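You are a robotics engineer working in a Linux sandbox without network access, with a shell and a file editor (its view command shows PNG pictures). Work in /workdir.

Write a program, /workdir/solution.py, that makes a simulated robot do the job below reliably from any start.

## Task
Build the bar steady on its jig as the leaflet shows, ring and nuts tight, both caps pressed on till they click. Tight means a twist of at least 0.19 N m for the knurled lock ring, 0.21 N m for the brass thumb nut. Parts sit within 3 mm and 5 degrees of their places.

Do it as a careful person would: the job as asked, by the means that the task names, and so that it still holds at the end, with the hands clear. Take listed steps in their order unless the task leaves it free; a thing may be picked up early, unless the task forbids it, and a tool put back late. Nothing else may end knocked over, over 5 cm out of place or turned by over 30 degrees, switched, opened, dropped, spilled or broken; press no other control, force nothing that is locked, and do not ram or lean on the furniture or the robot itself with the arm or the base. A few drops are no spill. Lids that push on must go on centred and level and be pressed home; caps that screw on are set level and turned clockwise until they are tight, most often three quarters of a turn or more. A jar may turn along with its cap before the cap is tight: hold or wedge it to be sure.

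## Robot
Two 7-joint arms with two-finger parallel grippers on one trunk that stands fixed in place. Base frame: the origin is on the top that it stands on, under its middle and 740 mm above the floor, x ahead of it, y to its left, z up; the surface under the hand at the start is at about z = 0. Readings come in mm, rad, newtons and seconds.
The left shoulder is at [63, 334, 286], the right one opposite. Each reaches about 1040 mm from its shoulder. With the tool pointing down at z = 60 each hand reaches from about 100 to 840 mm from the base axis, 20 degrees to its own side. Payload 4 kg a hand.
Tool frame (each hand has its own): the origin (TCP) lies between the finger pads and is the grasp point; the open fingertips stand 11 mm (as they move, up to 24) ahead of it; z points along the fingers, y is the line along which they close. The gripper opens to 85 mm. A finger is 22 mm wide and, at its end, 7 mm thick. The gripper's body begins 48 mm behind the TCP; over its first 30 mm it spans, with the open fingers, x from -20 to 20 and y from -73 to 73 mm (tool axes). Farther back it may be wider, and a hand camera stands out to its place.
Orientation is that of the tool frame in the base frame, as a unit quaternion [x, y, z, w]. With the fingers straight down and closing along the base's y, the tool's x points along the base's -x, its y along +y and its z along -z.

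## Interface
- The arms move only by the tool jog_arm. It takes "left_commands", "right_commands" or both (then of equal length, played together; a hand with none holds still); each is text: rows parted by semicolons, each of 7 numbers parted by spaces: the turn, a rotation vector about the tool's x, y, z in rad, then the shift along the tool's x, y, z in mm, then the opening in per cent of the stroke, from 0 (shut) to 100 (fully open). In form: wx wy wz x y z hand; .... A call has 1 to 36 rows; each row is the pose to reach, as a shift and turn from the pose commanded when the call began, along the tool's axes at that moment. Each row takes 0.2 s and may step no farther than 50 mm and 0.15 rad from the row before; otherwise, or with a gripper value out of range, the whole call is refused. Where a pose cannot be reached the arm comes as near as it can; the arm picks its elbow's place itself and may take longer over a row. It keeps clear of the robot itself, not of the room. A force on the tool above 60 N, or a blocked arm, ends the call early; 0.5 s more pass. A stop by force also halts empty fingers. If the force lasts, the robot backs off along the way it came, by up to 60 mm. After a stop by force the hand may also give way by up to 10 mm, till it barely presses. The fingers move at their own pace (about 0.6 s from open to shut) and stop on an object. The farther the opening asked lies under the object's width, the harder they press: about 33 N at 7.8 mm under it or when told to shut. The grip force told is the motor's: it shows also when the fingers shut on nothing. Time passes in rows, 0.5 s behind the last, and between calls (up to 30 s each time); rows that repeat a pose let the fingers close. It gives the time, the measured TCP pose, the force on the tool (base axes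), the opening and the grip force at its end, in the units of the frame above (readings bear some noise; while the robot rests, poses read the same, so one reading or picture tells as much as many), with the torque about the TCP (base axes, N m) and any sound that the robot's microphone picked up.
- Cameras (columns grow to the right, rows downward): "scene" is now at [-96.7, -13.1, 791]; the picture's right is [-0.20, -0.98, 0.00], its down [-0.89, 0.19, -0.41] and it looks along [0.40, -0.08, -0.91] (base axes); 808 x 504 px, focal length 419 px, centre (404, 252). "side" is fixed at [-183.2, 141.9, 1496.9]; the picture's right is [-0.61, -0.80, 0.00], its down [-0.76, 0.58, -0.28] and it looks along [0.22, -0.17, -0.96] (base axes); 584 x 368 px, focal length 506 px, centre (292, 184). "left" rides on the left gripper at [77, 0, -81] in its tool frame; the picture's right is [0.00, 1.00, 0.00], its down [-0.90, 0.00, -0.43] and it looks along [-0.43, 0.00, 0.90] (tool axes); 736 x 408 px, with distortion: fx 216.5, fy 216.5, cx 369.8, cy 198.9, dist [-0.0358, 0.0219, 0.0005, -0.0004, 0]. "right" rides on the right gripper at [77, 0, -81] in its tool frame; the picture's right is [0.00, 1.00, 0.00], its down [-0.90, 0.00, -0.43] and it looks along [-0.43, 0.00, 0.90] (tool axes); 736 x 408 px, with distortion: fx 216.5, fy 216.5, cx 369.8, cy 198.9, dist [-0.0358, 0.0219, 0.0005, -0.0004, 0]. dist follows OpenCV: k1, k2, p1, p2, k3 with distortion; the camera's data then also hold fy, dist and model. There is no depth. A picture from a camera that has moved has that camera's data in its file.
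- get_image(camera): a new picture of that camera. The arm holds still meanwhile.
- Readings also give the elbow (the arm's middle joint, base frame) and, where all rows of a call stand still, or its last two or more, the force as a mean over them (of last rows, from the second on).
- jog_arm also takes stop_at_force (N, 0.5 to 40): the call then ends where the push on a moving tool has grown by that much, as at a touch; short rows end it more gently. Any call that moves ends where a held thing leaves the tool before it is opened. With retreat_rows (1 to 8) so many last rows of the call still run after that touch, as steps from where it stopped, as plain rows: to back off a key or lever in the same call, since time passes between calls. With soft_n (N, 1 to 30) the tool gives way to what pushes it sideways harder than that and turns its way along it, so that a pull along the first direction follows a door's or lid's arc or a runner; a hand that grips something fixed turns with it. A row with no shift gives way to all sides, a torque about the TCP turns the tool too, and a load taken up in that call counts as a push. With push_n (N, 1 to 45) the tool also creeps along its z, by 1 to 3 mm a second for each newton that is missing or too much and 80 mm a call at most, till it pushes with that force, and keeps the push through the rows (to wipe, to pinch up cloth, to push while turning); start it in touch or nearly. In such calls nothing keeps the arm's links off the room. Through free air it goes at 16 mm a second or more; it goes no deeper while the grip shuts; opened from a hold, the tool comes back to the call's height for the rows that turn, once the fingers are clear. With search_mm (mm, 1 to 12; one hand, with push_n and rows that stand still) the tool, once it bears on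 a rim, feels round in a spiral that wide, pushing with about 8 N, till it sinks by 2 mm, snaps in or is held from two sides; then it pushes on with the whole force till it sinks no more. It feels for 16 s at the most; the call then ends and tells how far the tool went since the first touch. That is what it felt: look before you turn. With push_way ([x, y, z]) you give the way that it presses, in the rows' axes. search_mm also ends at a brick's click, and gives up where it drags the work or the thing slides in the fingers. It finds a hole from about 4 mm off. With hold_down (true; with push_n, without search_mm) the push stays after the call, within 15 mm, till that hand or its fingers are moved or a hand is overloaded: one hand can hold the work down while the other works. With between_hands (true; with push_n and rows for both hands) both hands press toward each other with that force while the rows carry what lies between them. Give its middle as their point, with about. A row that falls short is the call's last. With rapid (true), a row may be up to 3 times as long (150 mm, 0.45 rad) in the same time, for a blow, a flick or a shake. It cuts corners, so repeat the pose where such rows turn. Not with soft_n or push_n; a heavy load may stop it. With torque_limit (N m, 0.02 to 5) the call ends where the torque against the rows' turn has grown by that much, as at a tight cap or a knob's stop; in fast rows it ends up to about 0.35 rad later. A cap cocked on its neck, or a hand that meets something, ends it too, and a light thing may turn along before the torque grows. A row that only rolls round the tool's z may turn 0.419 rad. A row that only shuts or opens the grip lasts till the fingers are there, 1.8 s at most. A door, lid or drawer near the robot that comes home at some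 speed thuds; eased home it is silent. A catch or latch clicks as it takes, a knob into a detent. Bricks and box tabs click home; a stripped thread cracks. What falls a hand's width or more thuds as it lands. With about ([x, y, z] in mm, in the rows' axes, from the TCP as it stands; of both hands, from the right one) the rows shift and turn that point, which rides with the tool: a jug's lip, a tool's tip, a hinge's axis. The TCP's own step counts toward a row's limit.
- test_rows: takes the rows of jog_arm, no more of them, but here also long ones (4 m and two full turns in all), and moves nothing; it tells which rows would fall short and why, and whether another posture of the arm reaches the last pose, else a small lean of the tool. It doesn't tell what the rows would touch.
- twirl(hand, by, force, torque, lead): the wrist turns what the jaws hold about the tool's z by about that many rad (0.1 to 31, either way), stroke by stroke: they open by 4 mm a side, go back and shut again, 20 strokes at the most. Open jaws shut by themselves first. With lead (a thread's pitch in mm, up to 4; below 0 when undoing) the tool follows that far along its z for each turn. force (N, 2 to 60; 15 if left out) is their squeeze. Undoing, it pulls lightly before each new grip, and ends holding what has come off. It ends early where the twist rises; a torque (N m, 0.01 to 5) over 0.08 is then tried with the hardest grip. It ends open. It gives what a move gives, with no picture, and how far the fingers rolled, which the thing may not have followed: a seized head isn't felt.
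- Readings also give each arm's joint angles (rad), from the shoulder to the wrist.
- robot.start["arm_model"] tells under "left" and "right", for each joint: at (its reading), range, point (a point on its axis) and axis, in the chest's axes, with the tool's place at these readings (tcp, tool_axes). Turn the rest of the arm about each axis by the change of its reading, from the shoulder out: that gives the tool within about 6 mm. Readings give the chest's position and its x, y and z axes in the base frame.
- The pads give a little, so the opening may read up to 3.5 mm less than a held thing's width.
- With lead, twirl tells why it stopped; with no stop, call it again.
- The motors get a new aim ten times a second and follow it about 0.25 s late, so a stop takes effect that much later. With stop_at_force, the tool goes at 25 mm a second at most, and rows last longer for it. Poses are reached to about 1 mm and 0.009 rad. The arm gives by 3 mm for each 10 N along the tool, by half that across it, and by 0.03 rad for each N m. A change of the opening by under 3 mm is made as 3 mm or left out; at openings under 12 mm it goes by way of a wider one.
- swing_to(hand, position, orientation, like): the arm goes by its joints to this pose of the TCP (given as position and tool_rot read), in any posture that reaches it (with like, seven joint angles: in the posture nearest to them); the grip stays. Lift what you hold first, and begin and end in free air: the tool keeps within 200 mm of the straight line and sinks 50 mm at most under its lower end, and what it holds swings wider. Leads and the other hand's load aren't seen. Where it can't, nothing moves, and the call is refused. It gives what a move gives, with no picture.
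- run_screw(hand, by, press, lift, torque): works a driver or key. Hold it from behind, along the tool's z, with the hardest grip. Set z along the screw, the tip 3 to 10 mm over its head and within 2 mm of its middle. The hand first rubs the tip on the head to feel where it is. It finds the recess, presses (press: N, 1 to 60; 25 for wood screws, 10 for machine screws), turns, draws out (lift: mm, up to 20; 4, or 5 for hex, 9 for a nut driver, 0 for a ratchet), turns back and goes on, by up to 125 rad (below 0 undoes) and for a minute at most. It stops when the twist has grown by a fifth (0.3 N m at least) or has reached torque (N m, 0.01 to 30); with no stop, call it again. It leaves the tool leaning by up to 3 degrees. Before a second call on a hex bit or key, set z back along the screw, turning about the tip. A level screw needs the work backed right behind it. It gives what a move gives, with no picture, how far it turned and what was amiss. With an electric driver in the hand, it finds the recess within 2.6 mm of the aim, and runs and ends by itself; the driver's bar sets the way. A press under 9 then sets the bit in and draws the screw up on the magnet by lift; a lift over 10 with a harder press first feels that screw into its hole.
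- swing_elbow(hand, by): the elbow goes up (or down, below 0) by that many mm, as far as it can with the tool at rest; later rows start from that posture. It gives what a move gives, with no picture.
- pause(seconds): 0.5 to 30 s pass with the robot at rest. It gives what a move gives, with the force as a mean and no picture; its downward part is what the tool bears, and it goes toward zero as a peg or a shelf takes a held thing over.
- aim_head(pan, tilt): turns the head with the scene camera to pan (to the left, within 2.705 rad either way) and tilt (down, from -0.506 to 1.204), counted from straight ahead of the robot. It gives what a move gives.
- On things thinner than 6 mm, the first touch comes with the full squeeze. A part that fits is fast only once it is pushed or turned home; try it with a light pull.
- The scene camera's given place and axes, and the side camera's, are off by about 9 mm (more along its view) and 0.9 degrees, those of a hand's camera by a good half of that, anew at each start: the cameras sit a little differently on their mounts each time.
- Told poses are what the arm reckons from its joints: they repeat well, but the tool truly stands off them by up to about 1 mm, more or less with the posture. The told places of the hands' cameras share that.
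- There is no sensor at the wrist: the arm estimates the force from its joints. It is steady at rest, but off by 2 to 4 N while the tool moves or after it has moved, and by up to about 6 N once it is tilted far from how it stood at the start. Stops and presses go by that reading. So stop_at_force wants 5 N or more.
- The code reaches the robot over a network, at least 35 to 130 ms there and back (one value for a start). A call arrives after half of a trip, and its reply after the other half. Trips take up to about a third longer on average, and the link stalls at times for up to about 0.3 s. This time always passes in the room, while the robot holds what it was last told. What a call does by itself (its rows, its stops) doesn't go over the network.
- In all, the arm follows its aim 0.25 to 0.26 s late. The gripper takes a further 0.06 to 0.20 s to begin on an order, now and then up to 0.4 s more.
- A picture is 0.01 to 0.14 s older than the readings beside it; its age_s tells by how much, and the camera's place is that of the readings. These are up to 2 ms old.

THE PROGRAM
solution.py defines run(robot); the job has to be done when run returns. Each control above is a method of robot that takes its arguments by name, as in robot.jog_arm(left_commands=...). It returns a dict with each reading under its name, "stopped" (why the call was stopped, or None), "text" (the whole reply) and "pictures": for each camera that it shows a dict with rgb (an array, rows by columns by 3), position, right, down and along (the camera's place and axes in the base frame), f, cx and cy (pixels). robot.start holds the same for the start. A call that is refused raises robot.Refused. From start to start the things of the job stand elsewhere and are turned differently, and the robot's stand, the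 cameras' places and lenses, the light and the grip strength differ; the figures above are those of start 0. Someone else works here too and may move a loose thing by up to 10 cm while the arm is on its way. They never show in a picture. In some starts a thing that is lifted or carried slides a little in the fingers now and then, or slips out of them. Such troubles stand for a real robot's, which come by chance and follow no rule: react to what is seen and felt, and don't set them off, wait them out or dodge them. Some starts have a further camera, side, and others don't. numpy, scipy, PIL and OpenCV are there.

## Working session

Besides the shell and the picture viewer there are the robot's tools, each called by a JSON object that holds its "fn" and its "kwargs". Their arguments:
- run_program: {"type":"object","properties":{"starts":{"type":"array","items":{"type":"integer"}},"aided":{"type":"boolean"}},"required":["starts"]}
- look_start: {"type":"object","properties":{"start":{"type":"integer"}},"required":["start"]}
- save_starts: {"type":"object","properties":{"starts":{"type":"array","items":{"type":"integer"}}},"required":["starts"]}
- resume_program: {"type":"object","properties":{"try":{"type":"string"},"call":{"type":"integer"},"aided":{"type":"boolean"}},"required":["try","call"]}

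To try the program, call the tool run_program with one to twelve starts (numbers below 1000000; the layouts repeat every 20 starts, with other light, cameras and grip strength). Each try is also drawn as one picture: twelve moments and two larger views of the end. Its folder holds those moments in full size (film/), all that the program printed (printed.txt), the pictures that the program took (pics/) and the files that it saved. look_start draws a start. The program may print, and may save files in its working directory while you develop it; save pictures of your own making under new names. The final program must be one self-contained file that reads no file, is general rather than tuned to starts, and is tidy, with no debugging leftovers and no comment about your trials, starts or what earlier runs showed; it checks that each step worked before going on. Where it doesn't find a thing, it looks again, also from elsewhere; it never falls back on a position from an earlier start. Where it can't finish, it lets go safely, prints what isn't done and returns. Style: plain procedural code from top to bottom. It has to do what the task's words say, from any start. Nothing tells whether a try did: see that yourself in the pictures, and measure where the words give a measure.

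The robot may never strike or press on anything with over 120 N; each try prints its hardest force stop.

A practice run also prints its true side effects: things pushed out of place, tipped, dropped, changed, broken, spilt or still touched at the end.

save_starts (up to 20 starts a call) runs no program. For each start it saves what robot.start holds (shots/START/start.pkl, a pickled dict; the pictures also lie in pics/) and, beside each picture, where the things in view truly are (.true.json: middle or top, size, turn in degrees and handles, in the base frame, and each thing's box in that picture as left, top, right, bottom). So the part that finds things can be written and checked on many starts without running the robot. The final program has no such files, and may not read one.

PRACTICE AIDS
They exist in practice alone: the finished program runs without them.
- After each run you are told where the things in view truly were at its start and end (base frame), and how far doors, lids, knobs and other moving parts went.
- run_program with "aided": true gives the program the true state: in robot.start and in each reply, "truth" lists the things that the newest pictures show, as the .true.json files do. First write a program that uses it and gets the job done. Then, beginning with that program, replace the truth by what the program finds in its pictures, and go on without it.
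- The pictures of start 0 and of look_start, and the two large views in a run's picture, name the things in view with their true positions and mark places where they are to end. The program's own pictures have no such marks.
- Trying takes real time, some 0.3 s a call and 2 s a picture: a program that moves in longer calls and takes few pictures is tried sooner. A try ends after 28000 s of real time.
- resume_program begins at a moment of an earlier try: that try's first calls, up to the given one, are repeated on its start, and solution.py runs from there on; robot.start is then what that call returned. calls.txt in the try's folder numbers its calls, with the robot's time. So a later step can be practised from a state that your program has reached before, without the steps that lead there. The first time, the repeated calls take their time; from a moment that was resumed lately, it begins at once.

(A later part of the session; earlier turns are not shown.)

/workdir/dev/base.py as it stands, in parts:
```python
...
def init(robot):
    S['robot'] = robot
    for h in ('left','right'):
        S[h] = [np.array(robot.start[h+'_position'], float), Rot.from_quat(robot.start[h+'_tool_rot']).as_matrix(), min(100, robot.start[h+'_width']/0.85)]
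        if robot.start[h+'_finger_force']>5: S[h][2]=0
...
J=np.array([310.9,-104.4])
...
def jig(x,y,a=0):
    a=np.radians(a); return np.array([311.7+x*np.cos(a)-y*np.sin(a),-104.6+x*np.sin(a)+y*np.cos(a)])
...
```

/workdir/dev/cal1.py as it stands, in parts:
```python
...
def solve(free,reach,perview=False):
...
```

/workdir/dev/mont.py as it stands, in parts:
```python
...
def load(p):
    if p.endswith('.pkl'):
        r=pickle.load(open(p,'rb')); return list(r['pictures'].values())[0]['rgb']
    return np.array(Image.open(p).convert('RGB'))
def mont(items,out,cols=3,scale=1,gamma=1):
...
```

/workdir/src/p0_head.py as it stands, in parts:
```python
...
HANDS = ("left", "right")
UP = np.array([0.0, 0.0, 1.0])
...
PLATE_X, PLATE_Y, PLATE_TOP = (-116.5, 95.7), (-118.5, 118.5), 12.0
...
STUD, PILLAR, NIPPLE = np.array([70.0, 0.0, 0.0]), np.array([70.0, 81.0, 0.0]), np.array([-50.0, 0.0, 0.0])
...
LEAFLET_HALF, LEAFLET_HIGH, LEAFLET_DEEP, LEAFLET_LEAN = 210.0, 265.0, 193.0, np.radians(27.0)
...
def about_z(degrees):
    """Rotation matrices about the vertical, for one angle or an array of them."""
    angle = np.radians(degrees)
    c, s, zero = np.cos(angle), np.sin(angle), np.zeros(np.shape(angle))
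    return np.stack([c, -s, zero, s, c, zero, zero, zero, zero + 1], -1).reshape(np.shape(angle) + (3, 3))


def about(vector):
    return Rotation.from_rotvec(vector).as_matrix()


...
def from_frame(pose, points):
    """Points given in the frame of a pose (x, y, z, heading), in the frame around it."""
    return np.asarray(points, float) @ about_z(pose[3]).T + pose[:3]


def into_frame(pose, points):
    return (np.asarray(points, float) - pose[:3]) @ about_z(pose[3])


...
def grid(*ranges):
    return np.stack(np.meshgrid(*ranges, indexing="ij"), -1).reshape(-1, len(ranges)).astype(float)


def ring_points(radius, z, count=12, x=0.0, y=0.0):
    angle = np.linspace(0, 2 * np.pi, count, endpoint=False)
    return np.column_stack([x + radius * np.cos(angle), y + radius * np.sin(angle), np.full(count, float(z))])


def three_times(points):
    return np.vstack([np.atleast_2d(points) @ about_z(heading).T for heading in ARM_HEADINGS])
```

View /workdir/tmp/a.png

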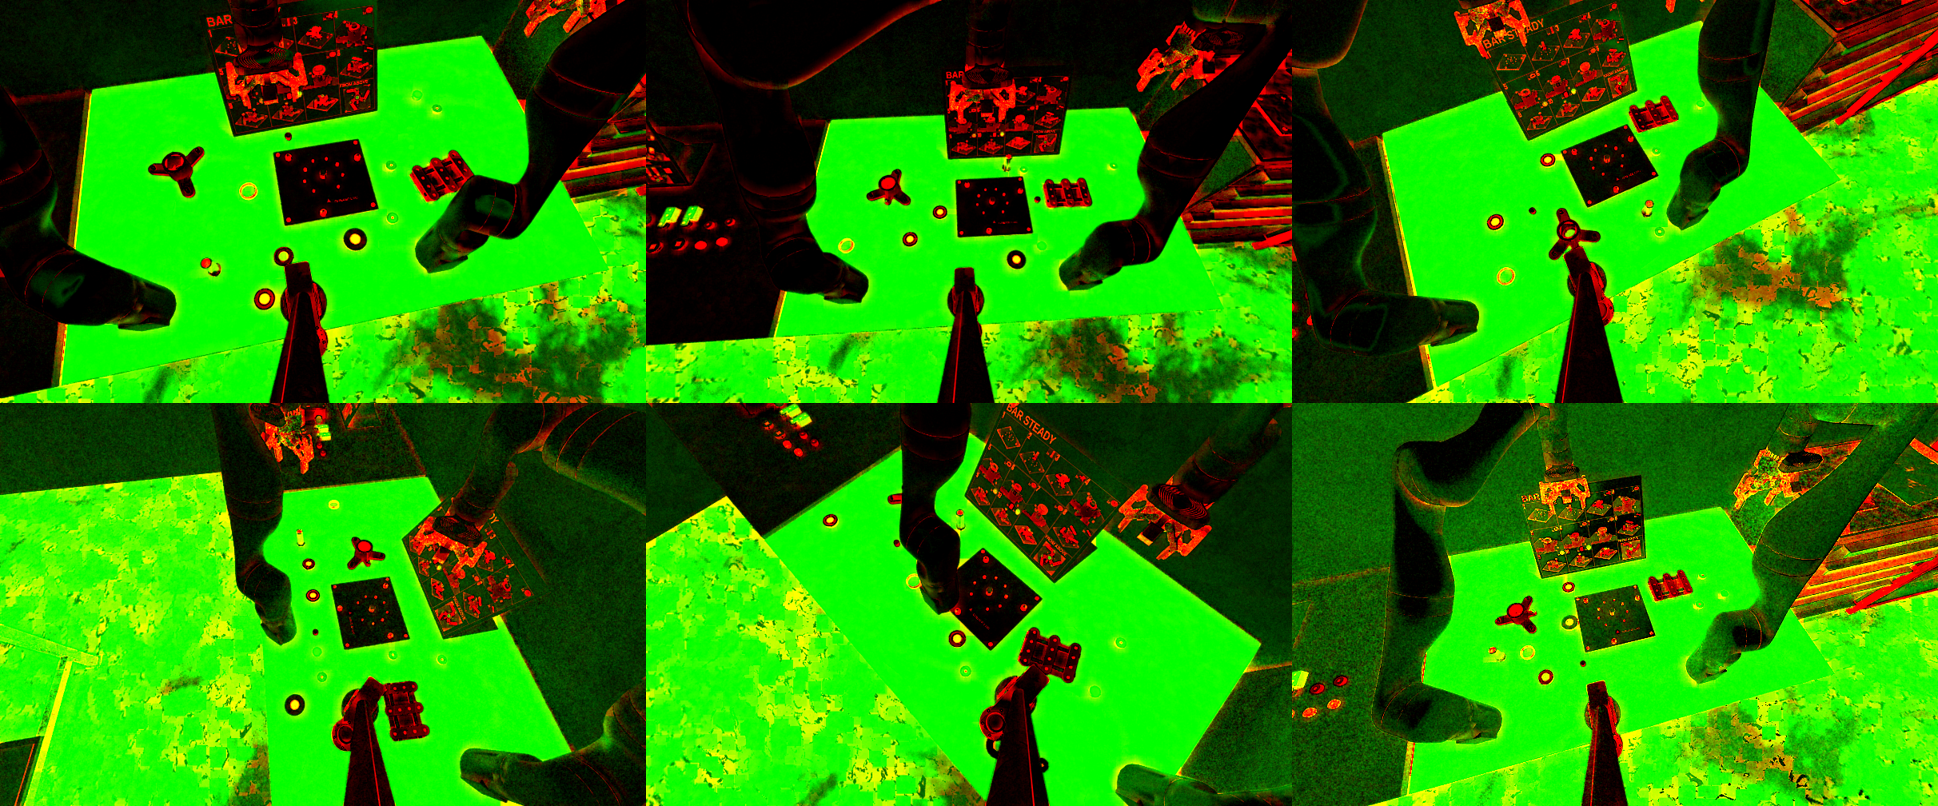

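```bash
cd /workdir && cat > src/p1_cam.py <<'EOF'
# ---------------------------------------------------------------- pictures

def view_of(picture, fix=None):
    """A picture with its camera; `fix` corrects the camera's turn, place and focal length."""
    axes = Rotation.from_matrix(np.column_stack([picture["right"], picture["down"], picture["along"]])).as_matrix()
    view = SimpleNamespace(rgb=np.asarray(picture["rgb"], np.float32), told_axes=axes, told_f=picture["f"],
                           told_place=np.array(picture["position"], float), layers={},
                           centre=np.array([picture["cx"], picture["cy"]]) - 0.5, dist=picture.get("dist"))
    view.free = np.ones(view.rgb.shape[:2], bool)
    view.free[:2] = view.free[-2:] = view.free[:, :2] = view.free[:, -2:] = False
    return with_fix(view, np.zeros(7) if fix is None else fix)


def with_fix(view, fix):
    return SimpleNamespace(**{**vars(view), "axes": view.told_axes @ about(fix[:3]), "f": view.told_f * (1 + fix[6]),
                              "place": view.told_place + view.told_axes @ fix[3:6]})


def project(view, points):
    ray = (points - view.place) @ view.axes
    flat = ray[..., :2] / np.maximum(ray[..., 2:], 1e-3)
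    if view.dist is not None:
        k1, k2, p1, p2, k3 = view.dist
        x, y = np.clip(flat[..., 0], -3, 3), np.clip(flat[..., 1], -3, 3)
        r2 = x * x + y * y
        gain = 1 + r2 * (k1 + r2 * (k2 + r2 * k3))
        flat = np.stack([x * gain + 2 * p1 * x * y + p2 * (r2 + 2 * x * x),
                         y * gain + p1 * (r2 + 2 * y * y) + 2 * p2 * x * y], -1)
    return flat * view.f + view.centre


def pixels_of(view, points):
    """Row and column indices of points; those outside the picture land on its masked border."""
    pixel = np.clip(project(view, points) + 0.5, 0, np.array(view.free.shape[::-1]) - 1).astype(int)
    return pixel[..., 1], pixel[..., 0]


def without(view, clouds):
    """The view with the outline of each cloud of points masked out."""
    free = view.free.astype(np.uint8)
    for cloud in clouds:
        if ((cloud - view.place) @ view.axes[:, 2]).min() > 5:
            cv2.fillConvexPoly(free, cv2.convexHull(np.round(project(view, cloud)).astype(np.int32)), 0)
    return SimpleNamespace(**{**vars(view), "free": free.astype(bool)})


def ramp(value, low, high):
    return np.clip((value - low) / (high - low), 0, 1)


def add_plain_layers(view):
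    """Layers that need no white balance: what is green, and dark dots on a light ground."""
    red, green, blue = np.moveaxis(view.rgb + 4, 2, 0)
    light = (red + green + blue) / 3
    view.layers["green"] = ramp(1 - (red + blue) / 2 / green, 0.05, 0.13)
    view.layers["not green"] = 1 - view.layers["green"]
    dots = ramp(1 - light / cv2.morphologyEx(light, cv2.MORPH_CLOSE, np.ones((21, 21))), 0.1, 0.5)
    view.layers["dot"] = cv2.dilate(dots, np.ones((3, 3)))
    view.layers["blank"] = (1 - dots) * view.layers["not green"]


def likeness(view, stencil, poses):
    """For each pose, how well the picture shows each (layer, points) of the stencil: the geometric mean."""
    turns = np.swapaxes(about_z(poses[:, 3]), 1, 2)
    score = np.ones(len(poses))
    for layer, points in stencil:
        pixel = pixels_of(view, points @ turns + poses[:, None, :3])
        seen = view.free[pixel]
        score *= (view.layers[layer][pixel] * seen).sum(1) / np.maximum(seen.sum(1), 0.6 * len(points))
    return score ** (1 / len(stencil))


def best_pose(view, stencil, poses, step, turn_step):
    """The best of some coarse poses, polished on finer grids, and its likeness."""
    scores = likeness(view, stencil, poses)
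    for _ in range(2):
        step, turn_step = step / 2.5, turn_step / 2.5
        around = grid(np.arange(-2, 3) * step, np.arange(-2, 3) * step, [0], np.unique(np.arange(-2, 3) * turn_step))
        poses = (poses[np.argsort(-scores)[:4], None] + around).reshape(-1, 4)
        scores = likeness(view, stencil, poses)
    return poses[scores.argmax()], scores.max()


# ---------------------------------------------------------------- fitting outlines to edges
# An outline has one row for each edge point: x, y, the outward normal, and the height at which
# the edge shows when it faces away from the camera and toward it (nan: it does not show).

def arc(radius, z_far, z_near, x=0.0, y=0.0, first=0.0, last=360.0):
    count = int(np.clip(radius * np.radians(last - first) / 2.5, 12 * (last - first) / 360, 48))
    angle = np.radians(first + (np.arange(count) + 0.5) * (last - first) / count)
    c, s = np.cos(angle), np.sin(angle)
    return np.column_stack([x + radius * c, y + radius * s, c, s, np.full(count, z_far), np.full(count, z_near)])


def side(start, end, z_far, z_near, count):
    """A straight edge, with the outside on its right."""
    start, way = np.array(start, float), np.subtract(end, start)
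    normal = np.array([way[1], -way[0]]) / np.linalg.norm(way)
    along = (np.arange(count)[:, None] + 0.5) / count
    return np.column_stack([start + along * way, np.tile([*normal, z_far, z_near], (count, 1))])


def turned(outline, heading):
    flat = about_z(heading)[:2, :2].T
    return np.column_stack([outline[:, :2] @ flat, outline[:, 2:4] @ flat, outline[:, 4:]])


def find_edges(view, outline, turn, shift, reach):
    """For the visible points of an outline: the point, the edge's normal and place in the picture, its strength."""
    eye = (view.place - shift) @ turn
    facing = ((eye[:2] - outline[:, :2]) * outline[:, 2:4]).sum(1) > 0
    points = np.column_stack([outline[:, :2], np.where(facing, outline[:, 5], outline[:, 4])])
    tangents = np.column_stack([-outline[:, 3], outline[:, 2], np.zeros(len(outline))])
    shown = np.isfinite(points[:, 2])
    shown[shown] = view.free[pixels_of(view, points[shown] @ turn.T + shift)]
    points, tangents = points[shown], tangents[shown]
    if not len(points):
        return points, points[:, :2], points[:, :2], points[:, 0]
    pixel = project(view, points @ turn.T + shift)
    along = project(view, (points + 0.1 * tangents) @ turn.T + shift) - pixel
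    normals = along[:, ::-1] * [-1, 1] / np.linalg.norm(along, axis=1, keepdims=True)
    steps = np.arange(-reach - 1.5, reach + 1.6, 0.25)
    spots = (pixel[:, None] + steps[:, None] * normals[:, None]).astype(np.float32)
    profile = cv2.remap(view.rgb, spots[..., 0], spots[..., 1], cv2.INTER_CUBIC, borderMode=cv2.BORDER_REPLICATE)
    slope = 4 * np.linalg.norm(ndimage.gaussian_filter1d(profile, 2.0, axis=1, order=1), axis=2)[:, 5:-5]
    steps = steps[6:-6]
    before, here, after = slope[:, :-2], slope[:, 1:-1], slope[:, 2:]
    peaks = np.sqrt(here) * ((here >= before) & (here > after)) * (1 - 0.5 * (steps / reach) ** 2)
    pick = np.arange(len(points)), peaks.argmax(1)
    offset = steps[pick[1]] + 0.125 * (before - after)[pick] / np.minimum((before - 2 * here + after)[pick], -1e-6)
    return points, normals, pixel + offset[:, None] * normals, here[pick] * (peaks[pick] > 0)


def fit_outline(outline, placings, guess, spread, reaches):
    """Adjusts values so that the outline lies on the edges. `placings(values)` lists (view, turn, shift).

    Returns the values and the share of the visible outline that an edge bears out.
    """
    guess, spread = np.array(guess, float), np.array(spread, float)
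    values, share = guess.copy(), 0.0
    for reach in reaches:
        edges = [find_edges(view, outline, turn, shift, reach) for view, turn, shift in placings(values)]
        sure = ramp(np.concatenate([edge[3] for edge in edges]), 4, 14)
        if len(sure) < 8:
            return values, 0.0

        def misfit(trial):
            return np.concatenate([((project(view, points @ turn.T + shift) - found) * normals).sum(1)
                                   for (view, turn, shift), (points, normals, found, _) in zip(placings(trial), edges)])

        miss = misfit(values)
        slopes = np.column_stack([(misfit(values + step) - miss) * 1e3 for step in np.diag(spread) * 1e-3])
        change = np.zeros(len(values))
        for _ in range(6):
            weight = sure / (1 + ((miss + slopes @ change) / (0.1 + 0.2 * reach)) ** 2)
            change = -np.linalg.solve(slopes.T @ (weight[:, None] * slopes) + np.eye(len(values)),
                                      slopes.T @ (weight * miss) + (values - guess) / spread)
        values = values + change * spread
        share = np.mean((np.abs(miss + slopes @ change) < 0.8) * (sure > 0))
    return values, share


def fit_pose(view, outline, pose, spread=(10, 10, 1e-3, 5), reaches=(5, 3, 2, 1.5)):
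    return fit_outline(outline, lambda trial: [(view, about_z(trial[3]), trial[:3])], pose, spread, reaches)


# ---------------------------------------------------------------- the jig and the leaflet

SCREWS = grid([-105.8, 84.8], [-107.8, 107.8], [PLATE_TOP])
PINS = three_times([[48.0, 18.4, PLATE_TOP], [48.0, -18.4, PLATE_TOP]])
THICK_PINS = grid([25.0], [-43.3, 43.3], [PLATE_TOP])


def jig_outline():
    corners = [(PLATE_X[i], PLATE_Y[j]) for i, j in ((0, 0), (1, 0), (1, 1), (0, 1))]
    edges = [side(corners[k - 1], corners[k], PLATE_TOP, np.nan, 30) for k in range(4)]
    for places, radius, high in ((SCREWS, 5.7, 2.6), (PINS, 3.7, 5.8), (THICK_PINS, 4.7, 7.2),
                                 (three_times(PILLAR), 8.7, 9.6)):
        edges += [arc(radius, PLATE_TOP + high, PLATE_TOP, x, y) for x, y, _ in places]
    return np.vstack(edges)


def find_jig(view, near=None):
    """The jig's pose in a picture, looked for all over or near a pose, and how well it fits."""
    inside = np.vstack([grid([-105, 85], [-70, -25, 25, 55], [PLATE_TOP]), grid([-70, -30, 20, 50], [-107, 107], [PLATE_TOP])])
    outside = np.vstack([grid([-130, 109], [-90, -30, 30, 90], [5]), grid([-95, -40, 20, 75], [-132, 132], [5])])
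    dots = np.vstack([SCREWS, PINS, THICK_PINS, three_times(PILLAR) + PLATE_TOP * UP]) + 3 * UP
    if near is None:
        poses = grid(np.arange(-100, 750, 12), np.arange(-700, 700, 12), [0], [0])
        poses = poses[likeness(view, [("not green", ring_points(80, PLATE_TOP))], poses) > 0.8]
        poses = (poses[:, None] + grid([0], [0], [0], np.arange(-84, 90, 6))).reshape(-1, 4)
    else:
        poses = near + grid(np.arange(-36, 37, 12), np.arange(-36, 37, 12), [0], [-4, 0, 4])
    if not len(poses):
        return None, 0.0
    poses = poses[np.argsort(-likeness(view, [("blank", inside), ("green", outside)], poses))[:60]]
    poses = (poses[:, None] + grid([-4, 0, 4], [-4, 0, 4], [0], [-2, 0, 2])).reshape(-1, 4)
    pose, score = best_pose(view, [("blank", inside), ("green", outside), ("dot", dots)], poses, 4, 2)
    return fit_pose(view, jig_outline(), pose, (10, 10, 8, 3))[0], score


def find_leaflet(view, jig):
    """The pose of the middle of the leaflet's foot in the jig's frame, and how well it fits."""
    def on_face(y, z):
        return np.column_stack([grid(y, z)[:, 1] * np.tan(LEAFLET_LEAN), grid(y, z)])

    paper = [on_face(np.linspace(-200, 200, 11), [8]), on_face([-203, 203], [8, 25, 45, 70])]
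    bench = [grid([-8], np.linspace(-200, 200, 11), [0]), on_face([-217, 217], [4, 15, 30, 45])]
    stencil = [("not green", points) for points in paper] + [("green", points) for points in bench]
    poses = grid(np.arange(100, 340, 8), np.arange(-300, 301, 10), [0], np.arange(-30, 31, 3))
    poses = np.column_stack([from_frame(jig, poses[:, :3]), poses[:, 3] + jig[3]])
    pose, score = best_pose(view, stencil, poses, 8, 3)
    return np.array([*into_frame(jig, pose[:3])[:2], 0.0, pose[3] - jig[3]]), score


EOF
cat > dev/t_jig.py <<'EOF'
import pickle,json,time,sys
exec(open('src/p0_head.py').read()+open('src/p1_cam.py').read())
sys.path.insert(0,'dev'); from mont import mont
np.set_printoptions(precision=1,suppress=True,linewidth=200)
ims=[]; J={}
for s in range(20):
    st=pickle.load(open(f'shots/{s}/start.pkl','rb'))
    v=view_of(st['pictures']['scene']); add_plain_layers(v)
    t=time.time(); j,sc=find_jig(v); t1=time.time(); l,ls=find_leaflet(v,j); t2=time.time()
    out=[]
    for h in HANDS:
        w=view_of(st['pictures'][h]); add_plain_layers(w); w.free[232:]=False
        j2,s2=find_jig(w,j*[1,1,0,1])
        if s2>0.6: out.append((h,j2,round(s2,2)))
    T=[t for t in json.load(open(f'shots/{s}/pics/000_scene.true.json'))['things'] if t['name']=='leaflet'][0]
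    jt=out[0][1] if out else j
    foot=from_frame(np.array([*T['centre'][:2],0,T['yaw']+90]),[-96.5,0,0])
    print(s,j,'%.2f'%sc,l,'%.2f'%ls,'true',into_frame(jt,foot)[:2],'%.0f'%(T['yaw']+90-jt[3]),'%.1f %.1f'%(t1-t,t2-t1),out)
    J[s]=(jt*[1,1,0,1],l)
    res=3.4
    P=grid(np.arange(520,-480,-res),np.arange(800,-800,-res),[0]); n=len(np.arange(520,-480,-res))
    im=v.rgb[pixels_of(v,from_frame(j,P))].reshape(n,-1,3).astype(np.uint8).copy()
    cv2.rectangle(im,(int((800-620)/res),int((520-420)/res)),(int((800+620)/res),int((520+380)/res)),(255,0,0),1)
    ims.append(im)
pickle.dump(J,open('tmp/jigs.pkl','wb'))
mont(ims,'tmp/a.png',cols=4)
EOF
python3 dev/t_jig.py
```

```text
0 [313.6 -98.3   3.   -0.7] 1.00 [174.3   6.7   0.    1.7] 1.00 true [182.6  10.2] 2 0.1 0.1 [('left', array([ 309.9, -104.1,   -1.2,   -0.2]), np.float64(1.0)), ('right', array([ 313. , -107.5,   -1.4,   -0.6]), np.float64(0.71))]
1 [ 267.1 -106.8   -6.2    0. ] 1.00 [169.4   1.9   0.    1.8] 1.00 true [168.4   0.4] 2 0.1 0.1 []
2 [ 313.6 -104.2    6.7   -0.3] 1.00 [169.4 -69.4   0.    1.1] 1.00 true [168.5 -57.9] -0 0.1 0.1 [('left', array([ 311.8, -110.7,    4.2,    0.2]), np.float64(1.0)), ('right', array([ 307.3, -102.7,   11.3,    0.6]), np.float64(0.94))]
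3 [ 324.5 -106.3    0.6   -0.2] 1.00 [193.4 -68.1   0.    0.2] 1.00 true [190. -64.] -0 0.1 0.1 [('left', array([ 316.3, -106.6,   -4.4,    0.2]), np.float64(1.0)), ('right', array([ 322. , -108.2,  -10.4,   -0.5]), np.float64(0.98))]
4 [ 273.1 -140.9   16.9   -0.3] 1.00 [196.4  13.6   0.   -0.5] 1.00 true [206.8  19.3] 0 0.1 0.1 [('left', array([ 253.6, -157.6,    4.7,   -0.2]), np.float64(0.85)), ('right', array([ 258.5, -155. ,   -0.5,    0.2]), np.float64(1.0))]
5 [ 294.4 -223.9    2.9   -0.5] 1.00 [167.5 -60.    0.    3.6] 1.00 true [180.  -61.4] 4 0.1 0.1 [('right', array([ 306.9, -205.7,    7.8,   -0.2]), np.float64(0.85))]
6 [311.  -85.5   3.5  -0.3] 1.00 [193.4   3.8   0.    2.5] 1.00 true [187.1  -1.8] 4 0.1 0.1 [('left', array([316.6, -98.2,  -0.8,  -0.2]), np.float64(0.64)), ('right', array([ 315. , -104.5,   -8.5,    0.2]), np.float64(1.0))]
7 [320.3 -99.4  -5.3  -0.5] 1.00 [201.4  73.8   0.   -2.4] 1.00 true [202.3  77.7] -2 0.1 0.1 [('left', array([ 316.4, -105.7,   -6.1,    0.1]), np.float64(0.81)), ('right', array([ 313.1, -108.9,    9. ,   -0.4]), np.float64(0.98))]
8 [ 302.6 -197.2   -1.7    0.2] 1.00 [191.5 -13.2   0.    4.2] 1.00 true [195.2 -10. ] 4 0.1 0.1 [('left', array([ 314.6, -203.2,    6.6,   -0.5]), np.float64(0.64)), ('right', array([ 315.3, -210.3,   -6.8,   -0.2]), np.float64(0.98))]
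9 [ 310.1 -230.2    3.1   -0.3] 1.00 [183.9  27.5   0.  -11.3] 1.00 true [189.2  35.2] -10 0.1 0.1 [('left', array([ 305.7, -210.3,    8.6,   -0. ]), np.float64(1.0)), ('right', array([ 300. , -215.1,    5.3,   -1.5]), np.float64(0.7))]
10 [ 305.1 -110.5    6.     0.2] 1.00 [181.9  71.9   0.    0.5] 1.00 true [182.9  72.9] 0 0.1 0.1 [('left', array([ 309.4, -104.4,   -6.9,    0.6]), np.float64(0.78)), ('right', array([ 322.2, -105.1,   -8.9,   -0.8]), np.float64(1.0))]
11 [ 310.1 -207.1    3.4    0.2] 0.99 [186.7 -98.7   0.    6.7] 1.00 true [ 187.1 -105. ] 7 0.1 0.1 [('left', array([ 316.5, -202.2,   -8.8,   -0.2]), np.float64(0.84)), ('right', array([ 317.3, -207.3,   -2.5,   -0.1]), np.float64(0.85))]
12 [ 307.6 -102.4   14.4    0.3] 1.00 [193.4 -89.3   0.    4.4] 1.00 true [195.8 -84.2] 5 0.1 0.1 [('left', array([ 306.8, -106.6,    1.4,   -0.5]), np.float64(1.0)), ('right', array([ 305.7, -104. ,    2.5,    0.2]), np.float64(0.71))]
13 [293.4 133.5  10.9 -44.1] 0.99 [199.2  69.5   0.    2.2] 0.99 true [192.   72.8] 1 0.1 0.1 [('left', array([294.3, 125.2,  -2. , -45. ]), np.float64(1.0)), ('right', array([283.1, 125. ,   9.8, -44.8]), np.float64(1.0))]
14 [ 310.8 -103.8    0.7    0.1] 1.00 [190.2  23.8   0.   -0.7] 1.00 true [195.8  18.4] 0 0.1 0.1 [('left', array([ 312.7, -101.2,    0.4,   -0.1]), np.float64(1.0)), ('right', array([ 312.4, -101.7,    1.8,    0.4]), np.float64(0.63))]
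15 [154.  242.1  16.7   0.5] 0.92 [175.6  95.2   0.   -4.8] 1.00 true [177.2  95.2] -6 0.1 0.1 [('right', array([167.2, 245.3,  11.9,   0.9]), np.float64(0.74))]
16 [ 308.6 -104.3    5.4    0.2] 1.00 [172.3 -16.4   0.    1.2] 1.00 true [179.3  -6.5] 1 0.1 0.1 [('left', array([ 312.3, -111.3,   -1.4,   -0.3]), np.float64(0.99)), ('right', array([ 318.9, -109.3,   -3.9,   -1.2]), np.float64(1.0))]
17 [ 303.9 -107.4    4.7    0. ] 1.00 [210.1  19.4   0.   -0.5] 1.00 true [214.2  17.4] 0 0.1 0.1 [('right', array([ 312.2, -104.8,    1.4,   -0.1]), np.float64(1.0))]
18 [215.7 210.6  -7.   -0.4] 0.99 [175.5 -86.2   0.    2.5] 1.00 true [179.5 -86. ] 3 0.1 0.1 [('right', array([214. , 193.6,   6.2,   0.1]), np.float64(1.0))]
19 [ 308.9 -154.7    0.9    0.9] 1.00 [171.1  41.4   0.    2. ] 1.00 true [177.1  42.8] 2 0.1 0.1 [('left', array([ 312.7, -154.4,    1.1,    0.4]), np.float64(0.64)), ('right', array([ 316.6, -157.6,  -15. ,   -0.1]), np.float64(0.89))]
```

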